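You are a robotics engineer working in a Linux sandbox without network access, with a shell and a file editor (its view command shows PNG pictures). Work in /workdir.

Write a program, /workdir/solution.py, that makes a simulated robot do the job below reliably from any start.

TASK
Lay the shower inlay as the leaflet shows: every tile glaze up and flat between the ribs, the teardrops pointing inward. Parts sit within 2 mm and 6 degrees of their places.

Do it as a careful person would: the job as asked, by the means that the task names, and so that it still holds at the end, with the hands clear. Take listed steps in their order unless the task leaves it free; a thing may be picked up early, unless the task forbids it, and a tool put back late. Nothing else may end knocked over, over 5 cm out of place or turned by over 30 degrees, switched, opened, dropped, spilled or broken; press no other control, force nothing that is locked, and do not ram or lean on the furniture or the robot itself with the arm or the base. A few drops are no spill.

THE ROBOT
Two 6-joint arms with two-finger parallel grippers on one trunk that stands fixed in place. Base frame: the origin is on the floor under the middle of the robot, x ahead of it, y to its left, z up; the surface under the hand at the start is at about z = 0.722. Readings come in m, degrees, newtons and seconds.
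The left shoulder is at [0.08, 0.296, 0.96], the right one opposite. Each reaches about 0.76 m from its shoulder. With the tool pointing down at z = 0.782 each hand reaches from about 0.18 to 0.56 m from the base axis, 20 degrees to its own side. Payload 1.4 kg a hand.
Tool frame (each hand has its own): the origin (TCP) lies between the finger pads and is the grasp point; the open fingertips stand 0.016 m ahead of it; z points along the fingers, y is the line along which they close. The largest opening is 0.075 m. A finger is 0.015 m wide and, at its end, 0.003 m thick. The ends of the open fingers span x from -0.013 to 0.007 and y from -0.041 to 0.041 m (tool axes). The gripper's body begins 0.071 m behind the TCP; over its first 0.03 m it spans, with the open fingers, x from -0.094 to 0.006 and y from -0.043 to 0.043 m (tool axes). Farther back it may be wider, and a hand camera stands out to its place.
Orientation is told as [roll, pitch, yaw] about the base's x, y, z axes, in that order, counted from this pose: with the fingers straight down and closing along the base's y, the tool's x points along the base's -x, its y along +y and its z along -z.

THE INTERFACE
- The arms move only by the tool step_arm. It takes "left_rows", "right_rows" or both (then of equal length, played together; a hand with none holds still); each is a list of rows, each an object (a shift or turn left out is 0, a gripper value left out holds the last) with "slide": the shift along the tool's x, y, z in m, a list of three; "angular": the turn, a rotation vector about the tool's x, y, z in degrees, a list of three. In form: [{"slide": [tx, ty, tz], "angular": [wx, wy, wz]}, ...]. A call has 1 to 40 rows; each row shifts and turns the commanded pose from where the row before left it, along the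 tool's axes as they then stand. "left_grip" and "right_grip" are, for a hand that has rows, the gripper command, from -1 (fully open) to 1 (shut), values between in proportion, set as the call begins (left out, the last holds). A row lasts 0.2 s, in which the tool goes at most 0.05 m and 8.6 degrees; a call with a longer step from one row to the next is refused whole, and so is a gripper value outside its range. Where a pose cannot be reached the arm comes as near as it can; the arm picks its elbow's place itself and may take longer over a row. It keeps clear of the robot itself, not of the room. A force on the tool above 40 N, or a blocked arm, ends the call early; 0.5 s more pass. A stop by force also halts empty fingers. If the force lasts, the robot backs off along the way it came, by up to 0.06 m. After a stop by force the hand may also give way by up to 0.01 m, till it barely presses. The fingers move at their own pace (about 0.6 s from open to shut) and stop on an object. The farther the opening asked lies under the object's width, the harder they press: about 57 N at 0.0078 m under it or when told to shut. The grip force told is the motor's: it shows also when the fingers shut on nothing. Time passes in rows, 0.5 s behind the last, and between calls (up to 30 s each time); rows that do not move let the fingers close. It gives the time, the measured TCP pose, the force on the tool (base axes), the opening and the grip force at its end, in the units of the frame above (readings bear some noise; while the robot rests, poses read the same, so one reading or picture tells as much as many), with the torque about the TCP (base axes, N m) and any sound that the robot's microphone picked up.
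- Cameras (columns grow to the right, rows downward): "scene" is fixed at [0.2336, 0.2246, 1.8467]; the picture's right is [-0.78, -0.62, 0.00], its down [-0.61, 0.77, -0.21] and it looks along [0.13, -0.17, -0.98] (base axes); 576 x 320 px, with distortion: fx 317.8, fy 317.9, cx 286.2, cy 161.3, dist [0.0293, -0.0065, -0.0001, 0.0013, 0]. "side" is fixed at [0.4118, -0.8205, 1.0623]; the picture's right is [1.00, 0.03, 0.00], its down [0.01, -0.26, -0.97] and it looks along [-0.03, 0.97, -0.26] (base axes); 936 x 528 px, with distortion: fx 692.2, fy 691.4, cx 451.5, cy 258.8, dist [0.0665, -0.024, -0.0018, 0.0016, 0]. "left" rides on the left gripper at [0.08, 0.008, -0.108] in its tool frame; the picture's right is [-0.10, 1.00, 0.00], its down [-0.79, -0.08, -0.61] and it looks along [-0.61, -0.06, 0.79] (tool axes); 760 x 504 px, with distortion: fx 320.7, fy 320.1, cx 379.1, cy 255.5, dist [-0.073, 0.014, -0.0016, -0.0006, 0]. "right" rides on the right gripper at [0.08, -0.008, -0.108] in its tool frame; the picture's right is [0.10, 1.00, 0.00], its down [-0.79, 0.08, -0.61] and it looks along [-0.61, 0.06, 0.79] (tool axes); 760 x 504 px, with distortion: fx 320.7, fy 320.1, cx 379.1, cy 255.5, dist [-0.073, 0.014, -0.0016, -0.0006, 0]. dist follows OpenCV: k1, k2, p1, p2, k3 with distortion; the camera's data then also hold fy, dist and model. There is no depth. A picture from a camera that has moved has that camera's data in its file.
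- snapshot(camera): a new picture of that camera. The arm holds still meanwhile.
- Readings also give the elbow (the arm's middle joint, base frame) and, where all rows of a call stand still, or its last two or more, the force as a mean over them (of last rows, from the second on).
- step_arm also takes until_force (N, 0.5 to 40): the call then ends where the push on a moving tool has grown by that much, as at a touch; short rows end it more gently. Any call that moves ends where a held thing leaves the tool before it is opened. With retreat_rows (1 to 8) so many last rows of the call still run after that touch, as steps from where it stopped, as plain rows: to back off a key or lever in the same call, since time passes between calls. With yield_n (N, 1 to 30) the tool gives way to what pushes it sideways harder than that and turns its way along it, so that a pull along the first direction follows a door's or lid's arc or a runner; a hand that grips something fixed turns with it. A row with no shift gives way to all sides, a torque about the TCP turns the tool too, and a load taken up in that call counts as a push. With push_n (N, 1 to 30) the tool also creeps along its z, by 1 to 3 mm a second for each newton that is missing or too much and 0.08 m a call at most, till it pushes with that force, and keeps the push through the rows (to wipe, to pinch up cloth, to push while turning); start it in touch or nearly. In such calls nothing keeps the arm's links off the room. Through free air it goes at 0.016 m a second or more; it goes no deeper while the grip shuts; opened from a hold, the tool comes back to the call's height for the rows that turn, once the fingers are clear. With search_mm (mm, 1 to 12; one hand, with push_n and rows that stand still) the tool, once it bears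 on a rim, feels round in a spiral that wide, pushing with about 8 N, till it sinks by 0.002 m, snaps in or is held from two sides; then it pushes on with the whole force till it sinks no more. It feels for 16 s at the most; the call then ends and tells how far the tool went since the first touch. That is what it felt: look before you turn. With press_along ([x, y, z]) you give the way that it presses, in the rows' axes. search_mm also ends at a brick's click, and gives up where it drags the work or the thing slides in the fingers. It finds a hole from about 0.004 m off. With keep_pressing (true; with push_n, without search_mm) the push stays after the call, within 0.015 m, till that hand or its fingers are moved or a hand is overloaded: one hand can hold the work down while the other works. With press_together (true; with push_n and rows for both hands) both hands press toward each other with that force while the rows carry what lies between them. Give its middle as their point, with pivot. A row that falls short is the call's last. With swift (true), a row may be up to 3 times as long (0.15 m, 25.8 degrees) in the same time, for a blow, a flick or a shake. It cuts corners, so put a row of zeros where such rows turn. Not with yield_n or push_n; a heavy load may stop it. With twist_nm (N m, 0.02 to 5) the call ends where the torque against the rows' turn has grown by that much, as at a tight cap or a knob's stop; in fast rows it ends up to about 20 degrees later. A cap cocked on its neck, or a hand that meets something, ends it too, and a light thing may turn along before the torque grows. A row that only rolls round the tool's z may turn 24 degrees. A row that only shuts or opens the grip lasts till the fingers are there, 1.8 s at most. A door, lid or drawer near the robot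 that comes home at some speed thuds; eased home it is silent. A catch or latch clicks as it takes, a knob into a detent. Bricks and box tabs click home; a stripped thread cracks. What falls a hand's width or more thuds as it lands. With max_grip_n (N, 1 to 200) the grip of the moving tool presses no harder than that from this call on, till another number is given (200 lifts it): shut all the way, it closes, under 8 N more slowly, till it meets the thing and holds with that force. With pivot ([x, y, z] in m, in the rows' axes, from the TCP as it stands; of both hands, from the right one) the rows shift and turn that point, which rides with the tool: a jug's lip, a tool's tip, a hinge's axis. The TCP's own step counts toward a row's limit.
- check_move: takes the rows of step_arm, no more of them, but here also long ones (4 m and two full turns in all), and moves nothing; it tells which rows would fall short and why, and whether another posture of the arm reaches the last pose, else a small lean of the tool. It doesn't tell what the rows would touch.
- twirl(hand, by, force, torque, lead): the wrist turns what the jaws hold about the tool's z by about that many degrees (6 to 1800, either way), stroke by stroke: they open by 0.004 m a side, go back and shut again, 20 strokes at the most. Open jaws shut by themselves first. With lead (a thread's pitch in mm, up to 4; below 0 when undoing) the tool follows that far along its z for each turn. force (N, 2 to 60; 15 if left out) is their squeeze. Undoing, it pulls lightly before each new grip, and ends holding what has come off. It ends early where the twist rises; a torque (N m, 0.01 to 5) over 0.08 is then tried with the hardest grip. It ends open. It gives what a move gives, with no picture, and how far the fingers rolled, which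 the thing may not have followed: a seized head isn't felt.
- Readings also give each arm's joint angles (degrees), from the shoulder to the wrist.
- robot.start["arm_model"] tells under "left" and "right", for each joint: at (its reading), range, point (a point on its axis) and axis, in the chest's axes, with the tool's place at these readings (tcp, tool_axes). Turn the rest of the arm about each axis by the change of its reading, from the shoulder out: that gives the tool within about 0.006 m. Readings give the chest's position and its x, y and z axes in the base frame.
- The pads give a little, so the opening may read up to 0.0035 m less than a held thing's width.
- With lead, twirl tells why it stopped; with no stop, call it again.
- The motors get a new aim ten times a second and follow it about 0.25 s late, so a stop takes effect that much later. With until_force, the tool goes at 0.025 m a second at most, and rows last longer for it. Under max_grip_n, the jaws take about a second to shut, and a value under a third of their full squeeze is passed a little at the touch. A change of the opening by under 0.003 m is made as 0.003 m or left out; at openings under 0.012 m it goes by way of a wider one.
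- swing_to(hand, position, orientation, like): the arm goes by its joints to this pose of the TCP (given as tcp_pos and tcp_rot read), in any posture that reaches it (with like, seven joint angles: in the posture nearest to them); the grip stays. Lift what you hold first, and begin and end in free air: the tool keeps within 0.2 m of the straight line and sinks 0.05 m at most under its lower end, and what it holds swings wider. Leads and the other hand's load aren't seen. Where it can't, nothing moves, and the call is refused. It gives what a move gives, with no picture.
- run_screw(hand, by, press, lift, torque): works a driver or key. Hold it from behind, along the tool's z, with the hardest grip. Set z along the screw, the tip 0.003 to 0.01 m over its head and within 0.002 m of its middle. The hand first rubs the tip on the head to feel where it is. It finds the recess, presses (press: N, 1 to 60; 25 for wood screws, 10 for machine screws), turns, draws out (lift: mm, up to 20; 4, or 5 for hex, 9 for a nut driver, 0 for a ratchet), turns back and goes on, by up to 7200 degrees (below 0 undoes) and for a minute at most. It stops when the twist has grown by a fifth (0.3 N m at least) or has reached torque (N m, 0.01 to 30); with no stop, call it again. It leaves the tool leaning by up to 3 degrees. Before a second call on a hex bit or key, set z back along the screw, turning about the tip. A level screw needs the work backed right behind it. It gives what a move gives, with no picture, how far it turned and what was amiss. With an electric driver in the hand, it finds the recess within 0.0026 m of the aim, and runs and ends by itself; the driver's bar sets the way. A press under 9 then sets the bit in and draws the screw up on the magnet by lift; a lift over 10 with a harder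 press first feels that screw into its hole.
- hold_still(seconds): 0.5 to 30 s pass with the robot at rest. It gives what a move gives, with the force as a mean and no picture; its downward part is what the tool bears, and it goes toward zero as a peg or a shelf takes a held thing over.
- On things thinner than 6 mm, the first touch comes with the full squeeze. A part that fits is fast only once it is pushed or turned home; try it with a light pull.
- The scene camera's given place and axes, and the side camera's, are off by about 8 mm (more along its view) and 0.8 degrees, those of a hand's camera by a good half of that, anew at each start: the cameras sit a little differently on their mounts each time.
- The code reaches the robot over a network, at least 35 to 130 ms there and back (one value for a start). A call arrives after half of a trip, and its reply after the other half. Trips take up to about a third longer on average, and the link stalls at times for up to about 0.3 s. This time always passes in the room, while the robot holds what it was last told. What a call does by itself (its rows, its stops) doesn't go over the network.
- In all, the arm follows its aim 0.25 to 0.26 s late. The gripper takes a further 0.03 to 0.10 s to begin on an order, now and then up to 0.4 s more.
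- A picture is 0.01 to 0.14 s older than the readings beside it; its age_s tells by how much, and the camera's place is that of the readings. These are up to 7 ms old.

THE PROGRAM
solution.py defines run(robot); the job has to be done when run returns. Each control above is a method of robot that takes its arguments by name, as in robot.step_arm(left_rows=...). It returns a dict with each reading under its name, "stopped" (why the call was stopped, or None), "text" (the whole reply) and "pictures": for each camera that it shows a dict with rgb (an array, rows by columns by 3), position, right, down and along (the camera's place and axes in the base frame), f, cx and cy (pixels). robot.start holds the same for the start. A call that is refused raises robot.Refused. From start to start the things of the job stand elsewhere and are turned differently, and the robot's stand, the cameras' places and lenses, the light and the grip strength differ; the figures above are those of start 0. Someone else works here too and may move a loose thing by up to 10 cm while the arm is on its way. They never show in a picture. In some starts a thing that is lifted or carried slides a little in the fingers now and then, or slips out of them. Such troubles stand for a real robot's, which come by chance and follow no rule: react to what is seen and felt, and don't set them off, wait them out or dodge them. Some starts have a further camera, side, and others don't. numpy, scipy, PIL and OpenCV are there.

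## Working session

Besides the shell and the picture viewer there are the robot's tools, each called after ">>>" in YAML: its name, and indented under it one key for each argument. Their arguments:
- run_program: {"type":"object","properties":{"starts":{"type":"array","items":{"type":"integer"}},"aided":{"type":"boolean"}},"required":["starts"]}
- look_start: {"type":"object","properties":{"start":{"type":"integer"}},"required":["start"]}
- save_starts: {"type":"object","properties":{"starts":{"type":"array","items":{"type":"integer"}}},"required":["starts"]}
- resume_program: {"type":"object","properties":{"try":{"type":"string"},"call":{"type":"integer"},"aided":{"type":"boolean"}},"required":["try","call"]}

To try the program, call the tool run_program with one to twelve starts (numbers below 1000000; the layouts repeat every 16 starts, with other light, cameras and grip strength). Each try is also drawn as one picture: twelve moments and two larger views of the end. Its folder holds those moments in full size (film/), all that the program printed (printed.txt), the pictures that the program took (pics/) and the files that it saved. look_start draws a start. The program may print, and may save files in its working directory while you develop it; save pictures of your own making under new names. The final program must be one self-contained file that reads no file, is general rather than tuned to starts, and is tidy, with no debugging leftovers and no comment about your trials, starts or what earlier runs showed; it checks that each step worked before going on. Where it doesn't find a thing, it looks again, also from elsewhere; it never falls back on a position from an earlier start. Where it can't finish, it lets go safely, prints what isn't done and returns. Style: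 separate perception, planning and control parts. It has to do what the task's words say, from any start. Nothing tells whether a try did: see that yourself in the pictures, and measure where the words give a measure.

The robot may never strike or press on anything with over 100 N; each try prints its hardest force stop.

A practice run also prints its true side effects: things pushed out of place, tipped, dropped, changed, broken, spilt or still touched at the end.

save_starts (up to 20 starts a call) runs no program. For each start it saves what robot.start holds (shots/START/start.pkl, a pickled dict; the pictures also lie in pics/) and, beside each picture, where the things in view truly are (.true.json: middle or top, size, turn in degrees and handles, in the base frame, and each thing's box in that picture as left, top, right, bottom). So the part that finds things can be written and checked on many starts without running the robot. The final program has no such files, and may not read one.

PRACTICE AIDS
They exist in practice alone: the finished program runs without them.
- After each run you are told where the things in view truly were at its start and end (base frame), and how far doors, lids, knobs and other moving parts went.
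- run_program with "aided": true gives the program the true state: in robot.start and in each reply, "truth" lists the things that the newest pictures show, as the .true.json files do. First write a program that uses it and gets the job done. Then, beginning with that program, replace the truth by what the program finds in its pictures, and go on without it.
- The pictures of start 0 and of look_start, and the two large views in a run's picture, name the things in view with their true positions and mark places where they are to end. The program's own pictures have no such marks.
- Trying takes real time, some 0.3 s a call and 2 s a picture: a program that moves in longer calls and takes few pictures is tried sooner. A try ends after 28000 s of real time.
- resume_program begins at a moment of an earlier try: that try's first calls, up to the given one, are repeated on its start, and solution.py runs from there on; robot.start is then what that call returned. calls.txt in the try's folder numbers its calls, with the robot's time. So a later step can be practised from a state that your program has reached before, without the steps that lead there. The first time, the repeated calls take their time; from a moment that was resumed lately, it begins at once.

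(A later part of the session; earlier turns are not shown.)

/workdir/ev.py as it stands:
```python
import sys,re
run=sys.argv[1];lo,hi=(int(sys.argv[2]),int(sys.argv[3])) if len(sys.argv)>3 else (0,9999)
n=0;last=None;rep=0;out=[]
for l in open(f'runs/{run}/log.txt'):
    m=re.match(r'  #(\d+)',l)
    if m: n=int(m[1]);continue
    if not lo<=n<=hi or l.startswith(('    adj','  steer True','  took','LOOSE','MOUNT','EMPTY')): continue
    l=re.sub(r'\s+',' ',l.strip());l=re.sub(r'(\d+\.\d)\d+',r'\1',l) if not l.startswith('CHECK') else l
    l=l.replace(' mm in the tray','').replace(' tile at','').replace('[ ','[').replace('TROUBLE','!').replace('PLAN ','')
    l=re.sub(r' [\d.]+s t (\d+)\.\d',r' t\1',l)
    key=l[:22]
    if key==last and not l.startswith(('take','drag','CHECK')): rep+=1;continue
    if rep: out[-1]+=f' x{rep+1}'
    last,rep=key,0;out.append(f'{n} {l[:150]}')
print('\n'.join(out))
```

View /workdir/tmp/v.png

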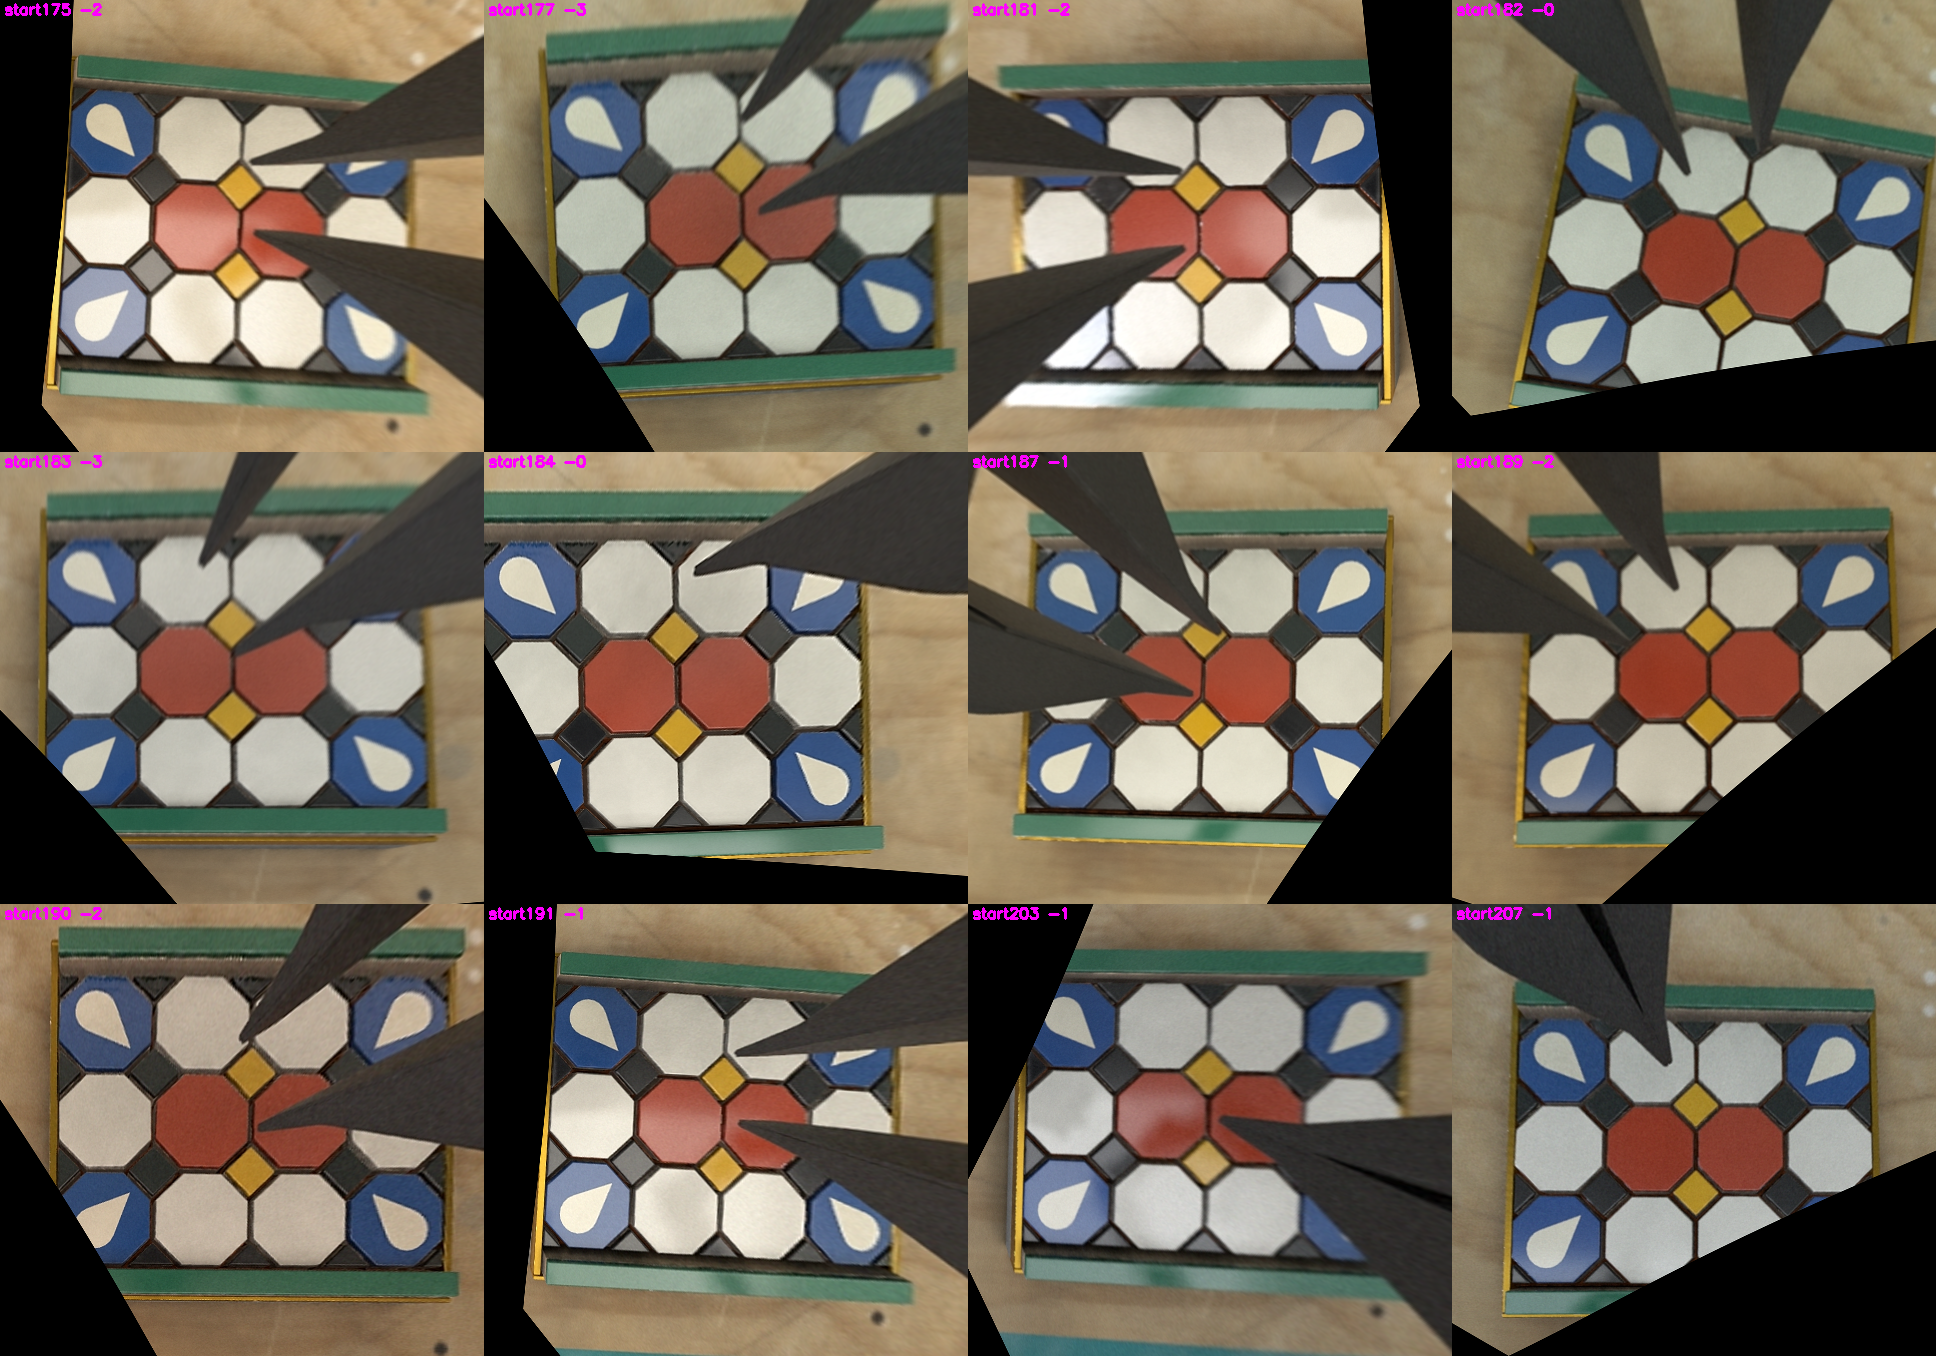

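```bash
cd /workdir && python ev.py 038_start207 | cut -c1-200 | grep -v "CHECK.* filled" | head -60; sed -n 1,200p src/90_job.py
```

```text
7 TRAY 0.5 0.0 -4.0 missing set() looks 8
7 drag green right 10.4 [660.0 -56.4 722. ] [98.5 -0. 0. ] spot [-54.6 -12.4 17.3] att [107.1 -0. -30. ] way [-51.9 -30. ] None t103
14 take green right 2.8 [620.5 -74.7 722. ] [81.2 -0. 0. ] grasp [-0. 10. -15.] [-48.2 -0.5 7.5] 27.2 green (-94, 0) t139
26 drag green left 10.7 [714.0 309.2 722. ] [66.5 -0. 0. ] spot [55.9 -11.9 17.7] att [94.6 -0. -40. ] way [-80. 0.] None t100
32 take green left 7.2 [653.0 308.4 722. ] [89.9 -0. 0. ] grasp [180. 10. 15.] [63.2 -0.5 7.5] 27.2 green (94, 0) t225
45 steer False z 3.2 err [0.7 -1.8 5.8] [0.1 -0.3 -0.1]
45 ! the tile did not come to its place
56 steer False z 3.2 err [0.7 -2.1 6.5] [-0.2 0.4 -0.7]
56 ! the tile did not come to its place
63 steer False z 5.5 err [-0.8 -1.2 2.0] [-0.1 0.1 -0.6]
63 ! the tile did not come to its place
67 take green left 6.8 [603.2 469.4 722. ] [-44.4 -0. 0. ] grasp [-0. 15. 0.] [-77.4 0. 9.5] 27.2 green (94, 0) t334
77 take red left 0.6 [421.9 318.5 722. ] [-6.2 -0. 0. ] grasp [90. -15. 0.] [-0. -6.2 5. ] 67.0 red (0, 28) t376
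85 take red right 2.1 [621.6 -243.3 722. ] [6.7 -0. 0. ] grasp [-0. 25. 0.] [-0.8 0. 5. ] 67.0 red (0, -28) t190
95 take white right 0.5 [376.5 -132.2 722. ] [12.7 -0. 0. ] grasp [-45. -5. -0.] [-3.5 3.5 5. ] 67.0 white (-57, -28) t451
102 take white right 0.5 [463.9 -124.9 722. ] [13.8 -0. 0. ] grasp [90. -10. 0.] [-0. -5.6 5. ] 67.0 white (0, -86) t473
109 take white left 0.5 [500.4 333.3 722. ] [1.5 -0. 0. ] grasp [45. -5. 0.] [-3.5 -3.5 5. ] 67.0 white (-57, 28) t425
116 take white left 0.6 [595.4 221.1 722. ] [8.1 -0. 0. ] grasp [90. -15. 0.] [-0. -6.2 5. ] 67.0 white (0, 86) t527
124 take white right 2.0 [564.5 -148.4 722. ] [-4.6 -0. 0. ] grasp [45. 25. 0.] [-0.6 -0.6 5. ] 67.0 white (57, -28) t505
143 take white left 2.0 [611.1 329.0 722. ] [-11.2 -0. 0. ] grasp [-45. 25. 0.] [-0.6 0.6 5. ] 67.0 white (57, 28) t556
156 take blue left 1.1 [411.9 228.1 722. ] [94.0 -0. 0. ] grasp [-0. -5. 0.] [-5. 0. 5.] 67.0 blue (-57, 86) t631
164 take blue right 1.1 [479.8 -234. 722. ] [-106.7 -0. 0. ] grasp [90. 5. 0.] [-0. -3.3 5. ] 67.0 blue (-57, -86) t601
174 take blue right 1.3 [393.8 -240.0 722. ] [175.7 -0. 0. ] grasp [-90. 20. 0.] [0. 1.3 5. ] 67.0 blue (57, -86) t693
188 drag blue left 9.1 [700.5 106.7 722. ] [-148.0 -0. 0. ] spot [-1.8 -11.4 11.7] att [73.9 -0. -40. ] way [-45. 77.9] None t666
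193 drag blue left 7.8 [698.1 115.5 722. ] [-147.7 -0. 0. ] spot [-1.9 -11.4 11.7] att [74.6 -0. -40. ] way [-45. 77.9] None t757
198 drag blue left 7.6 [690.5 136.9 722. ] [-141.5 -0. 0. ] spot [-3.7 -11.4 11.3] att [91.3 -0. -30. ] way [-45. 77.9] None t778
203 take blue left 6.0 [684.6 149.2 722. ] [-139.9 -0. 0. ] grasp [135. 40. 0.] [-0.3 0.3 5. ] 67.0 [421.0 230.9] t804
209 take blue left 1.2 [427.2 230.1 722. ] [-134.8 -0. 0. ] grasp [90. 20. 0.] [-0. -1.3 5. ] 67.0 blue (57, 86) t836
214 TRAYMOVE [-3.6 2.1 -0.6 ] [1.3 -0.7 0.0]
214 ! the tray is not where it was
218 take black right 0.4 [367.3 -351.4 722. ] [5.7 -0. 0. ] grasp [-90. -10. 0.] [0. 5.6 5. ] 33.8 black (-28, -57) t736
230 take yellow left 0.6 [504.2 459.3 722. ] [2.6 -0. 0. ] grasp [-90. -15. 0.] [0. 6.2 5. ] 33.8 yellow (-28, 0) t882
240 take black left 1.0 [573.4 414.6 722. ] [62.8 -0. 0. ] grasp [-0. 10. 0.] [-2.5 0. 5. ] 33.8 black (-28, 57) t973
249 take black right 1.0 [495.7 -333.1 722. ] [-1.0 -0. 0. ] grasp [90. -15. 0.] [-0. -6.2 5. ] 33.8 black (28, -57) t928
260 take yellow left 1.4 [405.0 383.7 722. ] [9.8 -0. 0. ] grasp [-90. 20. 0.] [0. 1.3 5. ] 33.8 yellow (28, 0) t1017
272 drag black right 9.8 [703.3 -279.3 722. ] [25.3 -0. 0. ] spot [4.3 -3.3 11.3] att [106.6 -10. -30. ] way [-43.3 25. ] None t1068
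276 drag black right 9.8 [706.6 -274.2 722. ] [37.8 -0. 0. ] spot [3.5 -4.1 11.3] att [107.1 -10. -30. ] way [-60.6 35. ] None t1130
280 drag black right 9.8 [702.9 -269.5 722. ] [41.1 -0. 0. ] spot [3.3 -4.3 11.3] att [107.5 -10. -30. ] way [-60.6 35. ] None t1153
284 drag black right 9.8 [695.4 -264.4 722. ] [42.7 -0. 0. ] spot [4. -4.3 11.3] att [-101.8 -0. 30. ] way [-70. 0.] None t1176
288 drag black right 9.7 [678.7 -261.6 722. ] [46.3 -0. 0. ] spot [4.2 -4.1 11.3] att [-86.4 -0. 30. ] way [-50. 0.] None t1207
292 take black right 3.9 [650.3 -257.5 722. ] [40.2 -0. 0. ] grasp [-0. 40. 0.] [0.5 0. 5. ] 33.8 [417.4 233.3] t1226
301 take black left 0.8 [420.0 236.4 722. ] [-0.1 -0. 0. ] grasp [-90. -15. 0.] [0. 6.2 5. ] 33.8 black (28, 57) t1289
314 CHECK black (28, 57) 14 NOT FILLED 312 3 perched -0.03/0.44 -0.06/0.73 -0.10/1.23 [0.73 0.79 0.6 ] [2.06 1.79 1.7 ] [1.2 0. 1.69] [0. 9.38 0. ]
314 drag black left 0.6 [529.5 109.7 736.0] [42.3 9.3 -0. ] spot [14.4 -2.4 6.7] att [24.3 -0. -15. ] way [-3.0 -2.7] black (28, 57) t1342
322 INSPECT [17]
323 END cpu 113 looks 324
# ======================================================================================
# The job
# ======================================================================================

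class Job:
    """Works through the leaflet, one checked action at a time."""

    SECONDS = 5000

    def __init__(self, robot):
        self.hands = [Hand(robot, side) for side in ("left", "right")]
        self.world = World()
        self.planner = Planner(self.world, self.hands)
        self.worker = Worker(self.world, self.hands)

    def go_to_see(self, hand, point, distance, yaw, slant=0):
        self.worker.travel(hand, self.planner.viewpoint(hand, point, distance, yaw * DEG, slant * DEG))

    def measure_mount(self, hand):
        """Find the camera's seat on its hand from the fingers, against other backgrounds if need be."""
        self.worker.park(hand)
        results = []
        while len(results) < 3 and all(score < 0.6 for _, score in results):
            if results:
                hand.move(shift(0.04, -hand.sign * 0.06, -0.02) @ hand.where())
            views = []
            for opening in (WIDEST, 28 * MM):
                hand.set_opening(opening)
                views.append(hand.view())
            results.append(find_mount(views))
        hand.mount, _ = max(results, key=lambda result: result[1])
        hand.set_opening(0, max_grip_n=10)

    def find_tray(self, hand):
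        known = [] if self.world.tray is None else [self.world.tray.pose[:2, 3]] * 2
        points = known + [(0.44, 0.05), (0.44, 0.2), (0.44, -0.12), (0.55, 0.05), (0.33, 0.05)] * 2
        for point, yaw in zip(points, itertools.cycle((-60, -20, -85))):
            with suppress(Trouble):
                self.go_to_see(hand, np.r_[point, FLOOR], 0.3, hand.sign * yaw)
                if self.world.find_tray(hand):
                    return
        raise Trouble("the tray was not found")

    def keep_tray(self, hand):
        if self.world.tray_lost:
            self.world.tray_lost = False
            self.find_tray(hand)

    def prepare(self):
        """Measure each camera's seat, and each arm's errors against the tray; then find the tiles."""
        for hand in self.hands:
            self.measure_mount(hand)
        for hand in self.hands:
            self.find_tray(hand)
            for yaw in (-100, 0):
                with suppress(Trouble):
                    self.go_to_see(hand, self.world.tray.pose[:3, 3], 0.2, hand.sign * yaw)
                    self.world.look(hand, search=True)
        self.search(24)

    def search(self, looks):
        """Look round, each time from elsewhere, till every tile is accounted for."""
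        for _ in range(looks):
            if self.world.missing():
                with suppress(Trouble):
                    hand, where = self.planner.lookout()
                    self.keep_tray(hand)
                    self.worker.travel(hand, where)
                    self.world.look(hand, search=True)

    def carry(self, plan):
        """Take a tile and set it down; if it will not go where it should, put it aside."""
        hand = plan.hand
        self.worker.take(plan)
        for attempt in range(5):
            try:
                self.keep_tray(hand)
                self.worker.set_down(plan)
                return plan
            except Trouble:
                hand.wait()
                if attempt == 4 or not hand.load or not hand.holds(hand.load):
                    raise
            if attempt >= 2:
                if plan.slot:
                    plan.slot.failures += 1
                    self.planner.misses[hand].append(plan.goal @ plan.grasp)
                plan = min((self.planner.aside(hand), plan), key=lambda plan: not np.isfinite(plan.cost))

    def act(self, plan):
        if isinstance(plan, Transfer):
            plan = self.carry(plan)
        elif plan.slot:
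            plan.slot.nudges += 1
            plan.slot.state = "unsure"
            self.worker.drag(plan)
        else:
            self.world.lose(self.worker.drag(plan))
        if plan.slot:
            self.check(plan.hand, plan.slot)
        else:
            self.world.suspect(plan.end.middle(), 0.05, 3)
            self.world.look(plan.hand, search=True)

    def check(self, hand, slot):
        """See whether a tile sits in its slot; unless that is plain, look again from other sides.

        A dot shows a raised edge only to a slanting look.
        """
        self.world.expect(slot)
        seating = Seating(slot.kind, slot.tile.pose, self.world.bodies())
        for turn in (0, 100, -100):
            yaw = angles_of(hand.where())[0] / DEG
            if turn and slot.tile.shape == "dot":
                self.go_to_see(hand, slot.tile.middle(), 0.18, -np.copysign(90, yaw), 38)
            elif turn:
                self.go_to_see(hand, slot.tile.middle(), 0.19, yaw + turn)
            seating.weigh(self.world.look(hand))
            if seating.is_plain():
                break
        self.world.judge(slot, seating)

    def advance(self, step):
        hand = self.worker.active()
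        self.keep_tray(hand)
        for slot in self.world.having("unsure"):
            self.go_to_see(hand, slot.tile.middle(), 0.19, angles_of(hand.where())[0] / DEG + 30)
            self.check(hand, slot)
        self.search(6)
        if not all(slot.state == "seated" for slot in step):
            plan = self.planner.choose(step)
            if not np.isfinite(plan.cost):
                self.world.reconsider(step)
                raise Trouble("no tile can be had")
            self.act(plan)

    def complete(self, step):
        failures = 0
        while failures < 10 and self.has_time() and not all(slot.state == "seated" for slot in step):
            self.planner.whim = 0.7 * failures
            try:
                self.advance(step)
                failures = 0
            except Trouble:
                failures += 1
                self.let_go()

    def inspect(self):
        """Look over the whole inlay from two sides, and mark the tiles that need a closer look."""
        hand, slots = self.worker.active(), self.world.having("seated")
        seatings = [Seating(slot.kind, slot.tile.pose, self.world.bodies()) for slot in slots]
        for yaw in (-90, 0):
            self.go_to_see(hand, self.world.tray.pose[:3, 3], 0.21, hand.sign * yaw)
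            view = self.world.look(hand)
            for seating in seatings:
                seating.weigh(view)
        for slot, seating in zip(slots, seatings):
            if not seating.is_there() or seating.perched(-0.05):
                slot.state = "unsure"

    def has_time(self):
        return max(hand.clock() for hand in self.hands) < self.SECONDS

    def let_go(self):
        for hand in self.hands:
            with suppress(Trouble):
                self.worker.let_go(hand)

    def work(self):
        self.prepare()
        for step in self.world.steps:
            self.complete(step)
        with suppress(Trouble):
            self.inspect()
        for step in self.world.steps:
            self.complete(step)

    def finish(self):
        """Leave the hands empty and clear, and tell what is not done."""
        self.let_go()
        for hand in self.hands:
            with suppress(Trouble):
                self.worker.park(hand)
        undone = [slot for slot in self.world.slots if slot.state != "seated"]
        for slot in undone:
            print(f"Not done: {slot} ({slot.state}).")
        if not undone:
            print("The inlay is laid.")


def run(robot):
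    job = Job(robot)
    try:
        job.work()
    except Trouble as trouble:
        print(f"Stopped: {trouble}.")
    finally:
        job.finish()
```

```bash
cd /workdir && cat show.py | head -40; ls runs/038_start182 | head; ls runs/038_start182/pics | wc -l; python ev.py 038_start182 131 139 | cut -c1-220; grep -n "" runs/038_start182/calls.txt | sed -n 1,3p
```

```text
from core import *
import pickle,sys
np.set_printoptions(suppress=True,linewidth=200,precision=2)
U=np.r_[[57.3]*3,[1e3]*3]
def load(run):
    D=pickle.load(open(f'runs/{run}/log.pkl','rb'));return D['log']
def mkview(e):
    e=dict(e);e['rgb']=cv2.imdecode(e['rgb'],1);return View(e,e['hand'],e['cov'],e['mount'],e['opening'])
def outline(im,v,kind,T,col,k=1,o0=(0,0)):
    t=Tile(kind,T);o=tile_outline(t.shape);n=20
    o=np.concatenate([np.linspace(a,b,n) for a,b in zip(o,np.roll(o,-1,0))])
    p=v.pixels_of(apply(T,np.c_[o,np.full(len(o),t.height)]))
    cv2.polylines(im,[np.round(((p-o0+.5)*k-.5)*16).astype(np.int32)],True,col,1,cv2.LINE_AA,4)
def panel(e,n,crop=None,k=1,draw=True):
    v=mkview(e);x0,y0,w,h=crop or (0,0,760,504)
    im=cv2.resize(v.rgb[y0:y0+h,x0:x0+w],None,fx=k,fy=k,interpolation=cv2.INTER_CUBIC if k>1 else cv2.INTER_AREA)
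    if draw:
        for kind,T,sc,*_ in e['loose']:
            if share_in_view(v,Tile(kind,T))>.1: outline(im,v,kind,T,(255,0,255) if sc>.6 else (0,255,255),k,(x0,y0))
        for kind,T,sc,*_ in e['extra']+([e['load']] if e['load'] else []): outline(im,v,kind,T,(255,0,0),k,(x0,y0))
    cv2.putText(im,str(n),(4,18),0,.6,(255,255,0),2);return im
if __name__=='__main__':
    L=load(sys.argv[1]);ns=[int(x) for x in sys.argv[2].split(',')];mode=sys.argv[3] if len(sys.argv)>3 else 'f'
    crop,k,c={'f':(None,.66,3),'c':((230,0,300,340),1.25,4),'z':((280,130,200,200),2,4),'F':(None,1,2)}[mode[0]]
    ims=[panel(L[n],n,crop,k,'n' not in mode) for n in ns];c=min(c,len(ims))
    while len(ims)%c: ims.append(ims[0]*0)
    cv2.imwrite('tmp/v.png',np.vstack([np.hstack(ims[i:i+c]) for i in range(0,len(ims),c)])[...,::-1])
calls.txt
film
film.png
log.pkl
log.txt
pics
printed.txt
solution.py
560
133 CHECK white (-57, 28) 8 filled 133 1 seated +0.53/0.91 [0.99] [1.13]
133 take white left 4.2 [674.4 391.9 722. ] [8.5 -0. 0. ] grasp [-0. 35. 0.] [0. 0. 5.] 67.0 [420.8 -23.9] t524
136 ! the tray is not where it was
136 TRAYMOVE [-18.5 -14.5 -0.3] [-7.4 -0.0 -0.1]
139 take white left 1.2 [420.6 -23.1 722. ] [-0.7 -0. 0. ] grasp [-45. 15. 0.] [-1.3 1.3 5. ] 67.0 white (57, -28) t646
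1:1 2.1 s hold_still
2:2 2.1 s snapshot
3:3 4.2 s hold_still
```

```bash
cd /workdir && cat src/60_paths.py src/80_skills.py
```

```text
# ======================================================================================
# Planning: ways and viewpoints
# ======================================================================================

def polar(hand, where):
    """A pose as heading, distance and height of the fingertips, and yaw, lean and roll."""
    out = where[:2, 3] - hand.arm.base[:2]
    heading = np.arctan2(out[1], out[0])
    yaw, lean, roll = angles_of(where)
    return np.array([heading, norm(out), where[2, 3], wrap(yaw - heading), lean, roll])


def from_polar(hand, values):
    heading, distance, height, yaw, lean, roll = np.moveaxis(np.asarray(values), -1, 0)
    x, y = hand.arm.base[:2]
    position = np.stack([x + distance * np.cos(heading), y + distance * np.sin(heading), height], -1)
    return pose(attitude(heading + yaw, lean, roll), position)


def route(hand, start, end, pace):
    """Poses to ask for on a way round the shoulder, drawn in where the arm would not reach."""
    first, last = polar(hand, start), polar(hand, end)
    part = np.linspace(0, 1, 41)[:, None]
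    path = hand.calibration.to_read(from_polar(hand, first + part * (last - first)))
    room = trunk_clearance(path)
    path[:, 0, 3] += np.maximum(np.minimum(np.interp(part[:, 0], (0, 1), room[[0, -1]]), 0.02) - room, 0)
    margins = np.clip(hand.arm.margin(path[[0, -1]]), 0, 6 * DEG)
    bulge = 25 * DEG * np.sin(np.pi * part) * min(norm((end - start)[:2, 3]) / 0.2, 1)
    bend = np.minimum(np.interp(part, (0, 1), hand.arm.joints(path[[0, -1]])[:, 2]) + bulge, 45 * DEG)
    path = hand.arm.nearest(path, np.interp(part, (0, 1), margins), bend)
    steps = np.array([twist_between(*pair) for pair in zip(path, path[1:])])
    swing = np.abs(np.diff(hand.arm.joints(path)[:, :4], axis=0)).max(1)
    rows = np.max([norm(steps[:, 3:]) / pace, norm(steps[:, :3]) / (7.5 * DEG), swing / (5 * DEG)], axis=0)
    length = np.r_[0, np.cumsum(rows)]
    count = int(1.5 * length[-1]) + 2
    time = np.arange(1, count + 1) / count
    index = np.interp(time * time * (3 - 2 * time) * length[-1], length, np.arange(41))
    whole = np.minimum(index.astype(int), 39)
    return [displace(path[k], steps[k] * (i - k)) for i, k in zip(index, whole)]


def viewpoint(hand, point, distance, yaw, slant, farthest):
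    """A pose within reach that shows the point clear of the fingers, from about this yaw and slant."""
    options = np.array(list(itertools.product(
        np.arange(-180, 180, 15), np.arange(-20, 51, 10), np.arange(-30, 31, 10)))) * DEG
    turns = attitude(yaw + options[:, 0], *options[:, 1:].T)
    gaze = np.array([np.sin(15 * DEG), 0, -np.cos(15 * DEG)])
    hands = pose(turns, point - turns @ (hand.mount[:3, 3] + distance * gaze))
    hands[:, 0, 3] -= np.maximum(jut(hands) - farthest, 0)
    sights = unit(point - (hands @ hand.mount)[:, :3, 3])
    wanted = attitude(yaw) @ [np.sin(slant), 0, -np.cos(slant)]
    readings = hand.calibration.to_read(hands)
    cost = sum(np.arccos(np.minimum((sights * way).sum(1), 1)) for way in (wanted, turns @ gaze))
    cost += 0.25 * np.abs(options[:, 0]) + 0.8 * np.abs(options[:, 1] - 0.6 * slant)
    cost += 30 * np.maximum(8 * DEG - hand.arm.margin(readings), 0)
    cost += 100 * np.maximum(TABLE + 0.05 - hands[:, 2, 3], 0)
    cost += 100 * np.maximum(0.015 - trunk_clearance(readings), 0)
    return hands[cost.argmin()]


def trunk_clearance(readings):
    """How far the balls round the gripper and its camera stay from the beam that bears the arms."""
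    balls = np.array([[-79, 0, 137, 26], [28, 0, 78, 70], [83, 34, 77, 34], [83, -34, 77, 34]]) * MM
    centres = balls[:, :3] @ readings[..., :3, :3].swapaxes(-1, -2) + readings[..., None, :3, 3]
    beyond = np.abs(centres) - BEAM
    return (norm(np.maximum(beyond, 0)) + np.minimum(beyond.max(-1), 0) - balls[:, 3]).min(-1)


def hand_points(opening):
    """Points on the outside of the fingers, and on the lower corners of the body and camera."""
    finger = np.array([[-1.3, 2.7, 0], [0, 0, 0], [6.5, 3, 2.5], [13, 0, 5], [13, 3.5, 5],
                       [-1.3, 4.4, 10], [8, 4.4, 10], [17.5, 4.4, 10], [17.5, 0, 10],
                       [-1.3, 6, 20], [12, 6, 20], [26.5, 6, 20], [-1.3, 7.6, 29],
                       [34.5, 7.6, 29], [49.5, 14, 46], [-1.5, 23, 66], [50, 23, 66],
                       [0, 46, 76], [25, 46, 76], [50, 46, 76]]) * MM + [0, opening / 2, 0]
    body = np.array([[-1, 43, 85], [50, 43, 85], [99, 43, 85], [99, 0, 85],
                     [-92, 25, 108], [-92, 0, 108]]) * MM
    half = np.r_[finger, body]
    return np.r_[half, half * [1, -1, 1]]


def clearance(hands, points, obstacles):
    """The least distance, roughly, from these points of each hand to the table or an obstacle."""
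    points = points @ hands[..., :3, :3].swapaxes(-1, -2) + hands[..., None, :3, 3]
    least = points[..., 2] - TABLE + MM
    low = least < 0.06
    near, gaps = points[low], least[low]
    first, last = near[:, :2].min(0, initial=9) - 0.01, near[:, :2].max(0, initial=-9) + 0.01
    for outline, top in obstacles:
        if (outline.max(0) > first).all() and (outline.min(0) < last).all():
            gaps = np.minimum(gaps, np.maximum(-depth_inside(outline, near[:, :2]), near[:, 2] - top))
    least[low] = gaps
    return least.min(-1)


def jut(hands):
    """How far ahead the gripper comes, measured along the slope of the leaflet behind the tiles."""
    parts = np.array([[0, 0, 0], [99, 43, 85], [99, -43, 85], [0, 43, 85], [0, -43, 85], [-92, 0, 108]]) * MM
    points = parts @ hands[..., :3, :3].swapaxes(-1, -2) + hands[..., None, :3, 3]
    return (points[..., 0] - 0.55 * (points[..., 2] - TABLE)).max(-1)


# ======================================================================================
# Control: taking, setting down and dragging tiles
# ======================================================================================

class Worker:
    """The skills of the two hands, each steered by its camera."""

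    SQUEEZE = {"octagon": 25, "dot": 20, "strip": 45}
    CRUISE = TABLE + 50 * MM

    def __init__(self, world, hands):
        self.world, self.hands = world, hands

    def active(self):
        return min(self.hands, key=lambda hand: hand.parked)

    def park(self, hand):
        if not hand.parked:
            self.cross(hand, flat(0.33, hand.sign * 0.44, 0.90, hand.sign * 0.3))
            hand.parked = True

    def travel(self, hand, *stops, pace=0.035):
        for other in self.hands:
            if other is not hand:
                self.park(other)
        self.cross(hand, *stops, pace=pace)

    def cross(self, hand, *stops, pace=0.035):
        """Rise clear of the tiles, cross over and come down."""
        level = self.CRUISE + 0.015 * bool(hand.load and hand.load.shape == "strip")
        way = [hand.where(), *stops]
        way = [raised(where, max(level - where[2, 3], 0)) for where in way] + [stops[-1]]
        legs = zip([hand.where()] + way, way)
        way = [end for start, end in legs if norm(twist_between(start, end)) > 2 * MM]
        if way and not hand.move(*way, pace=pace):
            raise Trouble(f"the {hand.side} hand did not get there")

    def approach(self, hand, tile, where):
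        """Come above a pose given in the tile's frame; gives the tile as it is found there, and the view."""
        self.travel(hand, raised(tile.pose @ where, 45 * MM))
        view = self.world.look(hand, search=True)
        if tile in self.world.laid():
            return tile, view
        found = self.world.nearest(tile, 12 * MM)
        if found is None or found.score < 0.55:
            self.world.lose(found or tile)
            raise Trouble("the tile is not where it was")
        found.pose = turned_like(found.pose, tile.pose, tile.symmetry)
        if abs(angles_of(invert(found.pose) @ tile.pose)[0]) > 10 * DEG:
            raise Trouble("the tile has turned")
        return found, view

    def close_in(self, hand, tile, where, tolerance):
        """Bring the hand to a pose given in the tile's frame, picture by picture."""
        for attempt in range(6):
            view = self.world.look(hand)
            if tile in self.world.loose and tile.score < 0.45:
                raise Trouble("the tile is not where it was")
            error = twist_between(view.hand, tile.pose @ where)
            slack = 1 + 0.15 * attempt
            if (norm(error[3:5]) < tolerance * slack and abs(error[5]) < 1.0 * MM * slack
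                    and norm(error[:3]) < 1.8 * DEG * slack or attempt == 5 or hand.blocked()):
                break
            hand.adjust(error * (1 if norm(error[3:]) > 3 * MM else 0.7), rest=1)
        if norm(error[3:5]) > 6 * MM or abs(error[5]) > 4.5 * MM:
            raise Trouble("the fingers did not come to the tile")

    def take(self, plan):
        hand = plan.hand
        hand.set_opening(plan.opening)
        tile, view = self.approach(hand, plan.tile, plan.grasp)
        slide = slide_to_end(view, tile) if tile.shape == "strip" and not tile.fallen else 0.0
        if slide is None:
            self.world.lose(tile)
            raise Trouble("neither end of the strip shows")
        tile.pose = tile.pose @ shift(slide)
        grasp = tile.pose @ plan.grasp
        if abs(slide) > 12 * MM or hand.margin(grasp) < 0:
            raise Trouble("the grasp has to be chosen anew")
        hand.move(raised(grasp, tile.top() - grasp[2, 3] + 6 * MM), pace=0.02)
        self.close_in(hand, tile, plan.grasp, 1.8 * MM)
        hand.set_opening(0, max_grip_n=self.SQUEEZE[tile.shape])
        self.world.handled.add(tile.kind)
        if not hand.holds(tile):
            if hand.opening() < 3 * MM and tile.shape == "dot" and tile.on_table():
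                self.world.mirages.append(tile.middle())
            hand.set_opening(plan.opening)
            self.world.lose(tile)
            raise Trouble("the fingers missed the tile")
        self.world.loose.remove(tile)
        hand.load, hand.grip = tile, settled_grip(hand.where(), tile, plan.grasp)
        tile.in_hand, tile.spread, hand.grip_seen = True, None, False

    def watch_load(self, hand):
        """Look at the tile in the fingers; True if the hand's pose is known from the picture."""
        view = self.world.look(hand)
        if not hand.holds(hand.load):
            raise Trouble("the tile has left the fingers")
        return view.sure

    def steer(self, hand, stage, by_sight):
        """Bring the held tile to a stage of its way down, picture by picture."""
        for part in () if stage.push is None else (1, 0.4, 0.4):
            hand.push(part * stage.push)
            self.watch_load(hand)
            if not stage.falls_short(hand.load.pose):
                break
        if stage.sink:
            hand.glide([0, 0, -stage.sink])
        for attempt in range(11):
            if stage.cornered and stage.astray(hand.load.pose):
                return False
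            change = stage.correction(hand.load.pose, 1 + 0.06 * attempt, hand.rests())
            if change is None or attempt == 10 or hand.blocked():
                return change is None or not by_sight
            where = hand.load.pose @ invert(hand.grip)
            hand.adjust(twist_between(where, change @ where), rest=1)
            if not self.watch_load(hand) and by_sight:
                return False

    def set_down(self, plan):
        hand, tile, by_sight = plan.hand, plan.hand.load, plan.slot is not None
        above = raised(descent(hand, plan, self.world)[0].pose, 10 * MM) @ invert(hand.grip)
        inward = (self.world.tray.pose - hand.where())[:2, 3]
        detour = [shift(*0.7 * inward) @ hand.where()] * int(tile.shape == "strip" and inward[0] < -0.12)
        self.travel(hand, *detour, above, pace=0.025)
        if not ((self.watch_load(hand) or not by_sight)
                and all(self.steer(hand, stage, by_sight) for stage in descent(hand, plan, self.world))):
            hand.move(raised(hand.where(), 14 * MM), pace=0.01)
            raise Trouble("the tile did not come to its place")
        self.release(hand)
        self.withdraw(hand)

    def release(self, hand):
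        hand.set_opening(hand.opening() + 3.3 * MM if hand.load.fallen else hand.load.width + RELEASE)
        hand.load = None

    def withdraw(self, hand):
        """Draw the fingers back, upward and along their pads."""
        where = hand.where()
        back = unit(np.array([0, 0, 1]) - where[2, 1] * where[:3, 1])
        hand.move(shift(*35 * MM * back) @ where, pace=0.015)

    def let_go(self, hand):
        """After a mishap: lower whatever is still held till it touches, and come clear."""
        if hand.load:
            if hand.opening() > 5 * MM:
                hand.adjust(np.r_[0, 0, 0, 0, 0, TABLE - hand.where()[2, 3]], until_force=8)
            self.world.mislay(hand.load.kind, apply(hand.where(), hand.grip[:3, 3]))
            self.release(hand)
        if hand.where()[2, 3] < self.CRUISE - 10 * MM:
            self.withdraw(hand)

    def drag(self, plan):
        hand = plan.hand
        hand.set_opening(0, max_grip_n=10)
        where = invert(plan.tile.pose) @ plan.contact
        tile, _ = self.approach(hand, plan.tile, where)
        hover = invert(tile.pose) @ raised(tile.pose @ where, 4 * MM)
        hand.move(raised(tile.pose @ hover, 4 * MM), pace=0.02)
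        self.close_in(hand, tile, hover, 1.2 * MM)
        self.world.handled.add(tile.kind)
        gap = (hand.where() - tile.pose @ where)[2, 3]
        hand.glide([0, 0, -gap - plan.press])
        hand.glide([*(plan.way + 8 * MM * unit(plan.way)), 0])
        hand.glide([*-6 * MM * unit(plan.way) * (tile.shape == "strip"), plan.press + 8 * MM])
        hand.move(raised(hand.where(), 30 * MM), pace=0.015)
        return tile
```

```bash
cd /workdir && python show.py 038_start182 133,134,135,136,137,138 f
```

```text
(no output)
```

View /workdir/tmp/v.png

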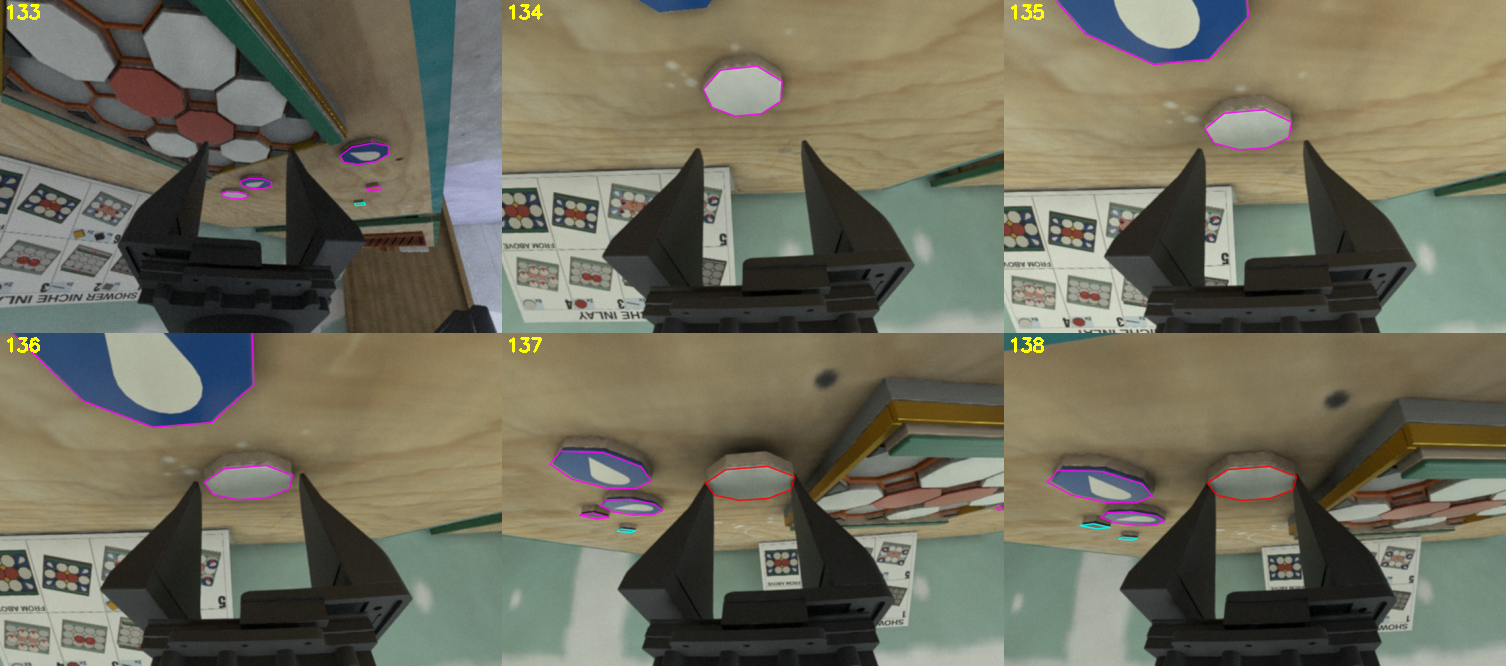

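```bash
cd /workdir && cat src/70_hand.py; cat dev_common.py | head -120
```

```text
# ======================================================================================
# Control: one hand
# ======================================================================================

class Hand:
    """Moves a hand to true poses, works its fingers and takes its pictures."""

    SHORT = ("out of reach", "would meet")

    def __init__(self, robot, side):
        self.robot, self.side = robot, side
        self.sign = 1 if side == "left" else -1
        self.arm = Arm(robot.start, side)
        self.wait()
        self.aim = self.reading()
        self.calibration = Calibration(self.arm, self.aim)
        self.mount = self.nominal_mount = invert(self.aim) @ camera_pose(self._picture())
        self.load = self.grip = None
        self.parked = self.grip_seen = False
        self.free_lag = 0.0

    def _read(self, name):
        return self.reply[f"{self.side}_{name}"]

    def reading(self):
        turn = Rotation.from_euler("xyz", self._read("tcp_rot"), degrees=True).as_matrix()
        return pose(turn @ HAND_IN_TOOL[:3, :3], self._read("tcp_pos")) @ HAND_IN_TOOL

    def opening(self):
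        return self._read("gripper_width")

    def holds(self, tile):
        return abs(self.opening() - tile.width + MM) < 3.8 * MM

    def where(self):
        return self.calibration.true(self.calibration.reading)

    def lag(self):
        """The way from the commanded position to where the hand has stayed."""
        return (self.calibration.reading - self.aim)[:3, 3]

    def rests(self, depth=3 * MM):
        return self.lag()[2] > self.free_lag + depth

    def blocked(self):
        return bool(self.reply.get("stopped")) or self.rests(6 * MM) or norm(self.lag()[:2]) > 10 * MM

    def margin(self, hands):
        return self.arm.margin(self.calibration.to_read(hands))

    def _play(self, aims, **options):
        """Run the commanded pose through these poses; False if the call ended early."""
        for first in range(0, len(aims), 40):
            chain = np.array([self.aim, *aims[first:first + 40]]) @ invert(HAND_IN_TOOL)
            rows = [{"slide": step[:3, 3].tolist(),
                     "angular": Rotation.from_matrix(step[:3, :3]).as_rotvec(degrees=True).tolist()}
                    for step in invert(chain[:-1]) @ chain[1:]]
            try:
                self.reply = self.robot.step_arm(**{self.side + "_rows": rows}, **options)
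            except self.robot.Refused as refusal:
                raise Trouble(f"a move was refused: {refusal}") from refusal
            self.calibration.moved(self.reading())
            if self.reply["stopped"] or any(words in self.reply["text"] for words in self.SHORT):
                self.aim = self.reading()
                return False
            self.aim = chain[-1] @ HAND_IN_TOOL
        return True

    def move(self, *waypoints, pace=0.035, **options):
        """Go through true poses, at most pace metres a row."""
        legs = zip((self.where(), *waypoints), waypoints)
        path = [aim for leg in legs for aim in route(self, *leg, pace)]
        lag = twist_between(self.calibration.reading, self.aim)
        fade = np.minimum(np.arange(1, len(path) + 1) / 2, 1)
        aims = [displace(aim, lag * (1 - part)) for aim, part in zip(path, fade)]
        stretched = self.arm.joints(aims[-1])[2] < 30 * DEG
        arrived = self._play(aims + aims[-1:] * (6 if stretched else 1), **options)
        self.parked, self.free_lag = False, self.lag()[2]
        return arrived

    def adjust(self, twist, rest=0, **options):
        """Add a small twist to the commanded pose, which keeps what the joints lag behind it."""
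        rows = int(max(norm(twist[3:]) / (4 * MM), norm(twist[:3]) / (2 * DEG))) + 1
        aims = [self.arm.nearest(displace(self.aim, twist * (k + 1) / rows)) for k in range(rows)]
        return self._play(aims + aims[-1:] * rest, **options)

    def glide(self, way):
        """Shift the hand slowly, keeping whatever it presses with."""
        start, end = self.calibration.to_read(np.array([self.where(), shift(*way) @ self.where()]))
        return self.adjust(twist_between(start, end), rest=2)

    def push(self, way):
        """Glide this way without weighing on anything, till the hand lags as it does against a stop."""
        if self.rests(1.5 * MM):
            self.glide([0, 0, self.lag()[2] - self.free_lag + MM])
        self.glide(way)
        for _ in range(3):
            if self.lag() @ unit(way) > -3 * MM:
                self.glide(2.5 * MM * unit(way))

    def set_opening(self, opening, **options):
        grip = float(np.clip(1 - 2 * opening / WIDEST, -1, 1))
        return self._play([self.aim], **{self.side + "_grip": grip}, **options)

    def wait(self):
        self.reply = self.robot.hold_still(seconds=1.5)

    def clock(self):
        return self.reply["t"]

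    def _picture(self):
        return self.robot.snapshot(camera=self.side)["pictures"][self.side]

    def view(self):
        picture = self._picture()
        self.calibration.moved(camera_pose(picture) @ invert(self.nominal_mount))
        return View(picture, self.where(), self.calibration.uncertainty(), self.mount, self.opening())


import pickle,time,traceback
LOG=[]
np.set_printoptions(suppress=True,linewidth=200,precision=2)
U=np.r_[[57.3]*3,[1e3]*3]
OUT=[]
def P(*a):
    if not OUT: OUT.append(open('log.txt','w'))
    print(*a,file=OUT[0],flush=True)
def ang(T): return angles_of(T)/DEG
def rec(t): return (t.kind,t.pose,t.score,t.fallen)
_look=World.look
def look(self,hand,search=False):
    w0=hand.where();loose0=[rec(t) for t in self.loose];g0=hand.grip;t0=hand.reply['t'];dropped=set(self.handled)
    v=_look(self,hand,search)
    n=len(LOG)
    LOG.append(dict(side=hand.side,rgb=cv2.imencode('.jpg',v.rgb,[cv2.IMWRITE_JPEG_QUALITY,97,cv2.IMWRITE_JPEG_SAMPLING_FACTOR,cv2.IMWRITE_JPEG_SAMPLING_FACTOR_444])[1],hand=v.hand,start=w0,cov=v.covariance,mount=v.mount,opening=v.opening,tray=self.tray.pose,f=v.focal[0],fy=v.focal[1],cx=v.centre[0],cy=v.centre[1],dist=v.distortion,
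       loose=[rec(t) for t in self.loose],loose0=loose0,filled=[s.state=='seated' for s in self.slots],perched=[(i,s.tile.pose) for i,s in enumerate(self.slots) if s.state=='perched'],grip0=g0,load=hand.load and rec(hand.load),extra=[],dropped=dropped,reading=hand.calibration.reading))
    s=f'  #{n} {hand.side[0]} sure{int(v.sure)}{int(v.on_tray)} s{v.surprise:.0f}{" WAITED" if hand.reply["t"]!=t0 else ""} d{twist_between(w0,v.hand)*U} z{(v.hand[2,3]-TABLE)/MM:.1f} e{hand.arm.joints(hand.calibration.reading)[2]/DEG:.0f}'
    if hand.load:
        g=invert(v.hand)@hand.load.pose;s+=f' load {hand.load.score:.2f}/{hand.load.seen} g{g[:3,3]/MM}{ang(g)} w{hand.opening()/MM:.1f}'
    if search: s+=f' loose {len(self.loose)} missing {self.missing() or ""}'
    P(s);return v
World.look=look
_play=Hand._play
def play(self,aims,**o):
    ok=_play(self,aims,**o)
    if not ok: P('  !! play',self.side,self.reply['stopped'],[l[:200] for l in self.reply['text'].split('\n') if 'row' in l and not l.startswith('stopped')][:1],self.reading()[:3,3]/MM,np.array(self._read('force')))
    return ok
Hand._play=play
_adj=Hand.adjust
def adj(self,tw,*a,**k):
    ok=_adj(self,tw,*a,**k);P('    adjust',tw*U,'lag',twist_between(self.aim,self.reading())[3:]/MM,'F',np.array(self._read('force')));return ok
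Hand.adjust=adj
def save(robot): pickle.dump(dict(log=LOG,truth=robot.start.get('truth')),open('log.pkl','wb'))
_choose=Planner.choose
def choose(self,slots):
    t0=time.process_time();p=_choose(self,slots);dt=time.process_time()-t0
    if not np.isfinite(p.cost): P('NO PLAN',[str(s) for s in slots],[(t.kind,t.pose[:2,3]) for t in self.world.loose if t.kind in [s.kind for s in slots]],f'{dt:.1f}s')
    elif isinstance(p,Drag): P('PLAN drag',p.tile.kind+'!'*p.tile.fallen,p.hand.side,f'{p.cost:.2f}',p.tile.pose[:3,3]/MM,ang(p.tile.pose),'spot',apply(invert(p.tile.pose),p.contact[:3,3])/MM,'att',ang(p.contact),'way',p.way/MM,p.slot,f'{dt:.1f}s t',p.hand.reply['t'])
    else: P('PLAN take',p.tile.kind+'!'*p.tile.fallen,p.hand.side,f'{p.cost:.2f}',p.tile.pose[:3,3]/MM,ang(p.tile.pose),'grasp',ang(p.grasp),(p.grasp[:3,3]/MM).round(1),round(p.opening/MM,1),p.slot or p.goal[:2,3]/MM,f'{dt:.1f}s t',p.hand.reply['t'])
    return p
Planner.choose=choose
def _init(self,*a):
    Exception.__init__(self,*a);P('TROUBLE',*a)
Trouble.__init__=_init
_steer=Worker.steer
def steer(self,hand,stage,*a):
    ok=_steer(self,hand,stage,*a);e=invert(stage.pose@stage.point)@hand.load.pose@stage.point
    P('  steer',ok,'z',round(((stage.pose@stage.point)[2,3]-FLOOR)/MM,1),'err',e[:3,3]/MM,ang(e));return ok
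Worker.steer=steer
_take=Worker.take
def take(self,plan):
    _take(self,plan);h=plan.hand;P('  took',round(h.opening()/MM,1),h._read('finger_force'),'grip',h.grip[:3,3]/MM,ang(h.grip))
Worker.take=take
_weigh=Seating.weigh
def weigh(self,view):
    _weigh(self,view);self.txt=getattr(self,'txt','')+f' {self.lead():+.2f}/{self.misfits[-1]-self.misfits[:-1].min():.2f}'
Seating.weigh=weigh
_judge=World.judge
def judge(self,slot,S):
    _judge(self,slot,S);k=S.txt.count('/');r=invert(S.place)@(S.perched(99)).pose
    P('CHECK',slot,self.slots.index(slot),'filled' if slot.state=='seated' else 'NOT FILLED',len(LOG)-k,k,slot.state,S.txt,np.array(S.scores),np.array(S.turns)/DEG,*([] if slot.state=='seated' else [r[:3,3]/MM,ang(r)]))
World.judge=judge
_as=World._add_stray
def add_stray(self,t):
    _as(self,t);r=invert(self.tray.pose)@t.pose;P('STRAY',t.kind+'!'*t.fallen,r[:3,3]/MM,ang(r),f'{t.score:.2f}','loose' if t in self.loose else 'perched',len(LOG))
World._add_stray=add_stray
_insp=Job.inspect
def inspect(self):
    _insp(self);P('INSPECT',[self.world.slots.index(s) for s in self.world.having('unsure')])
Job.inspect=inspect
_fm=find_mount
def find_mount(v):
    r=_fm(v);P('MOUNT',round(r[1],2));return r
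_search=Job.search
def search(self,looks):
    _search(self,looks)
    if looks>20: report(self.world)
Job.search=search
def report(W):
    for t in W.loose: P('LOOSE',t.kind,*(t.pose[:2,3]).round(4),round(ang(t.pose)[0],1),round(t.range,2))
    P('TRAY',*W.tray.pose[:2,3].round(4),round(ang(W.tray.pose)[0],2),'missing',W.missing(),'looks',len(LOG))
_run=run
_finish=Job.finish
def finish(self):
    _finish(self);P('EMPTY',[str(s)+s.state for s in self.world.slots if s.state!='seated'],'t',max(h.clock() for h in self.hands))
Job.finish=finish
Job.SECONDS=2600
def run(robot):
    try: _run(robot)
    except Exception: P(traceback.format_exc())
    P('END cpu',round(time.process_time()),'looks',len(LOG))
    save(robot)
_mt=World._move_tray
def mt(self,seen):
    d=invert(self.tray.pose)@seen;P('TRAYMOVE',d[:3,3]/MM,ang(d));_mt(self,seen)
World._move_tray=mt
```

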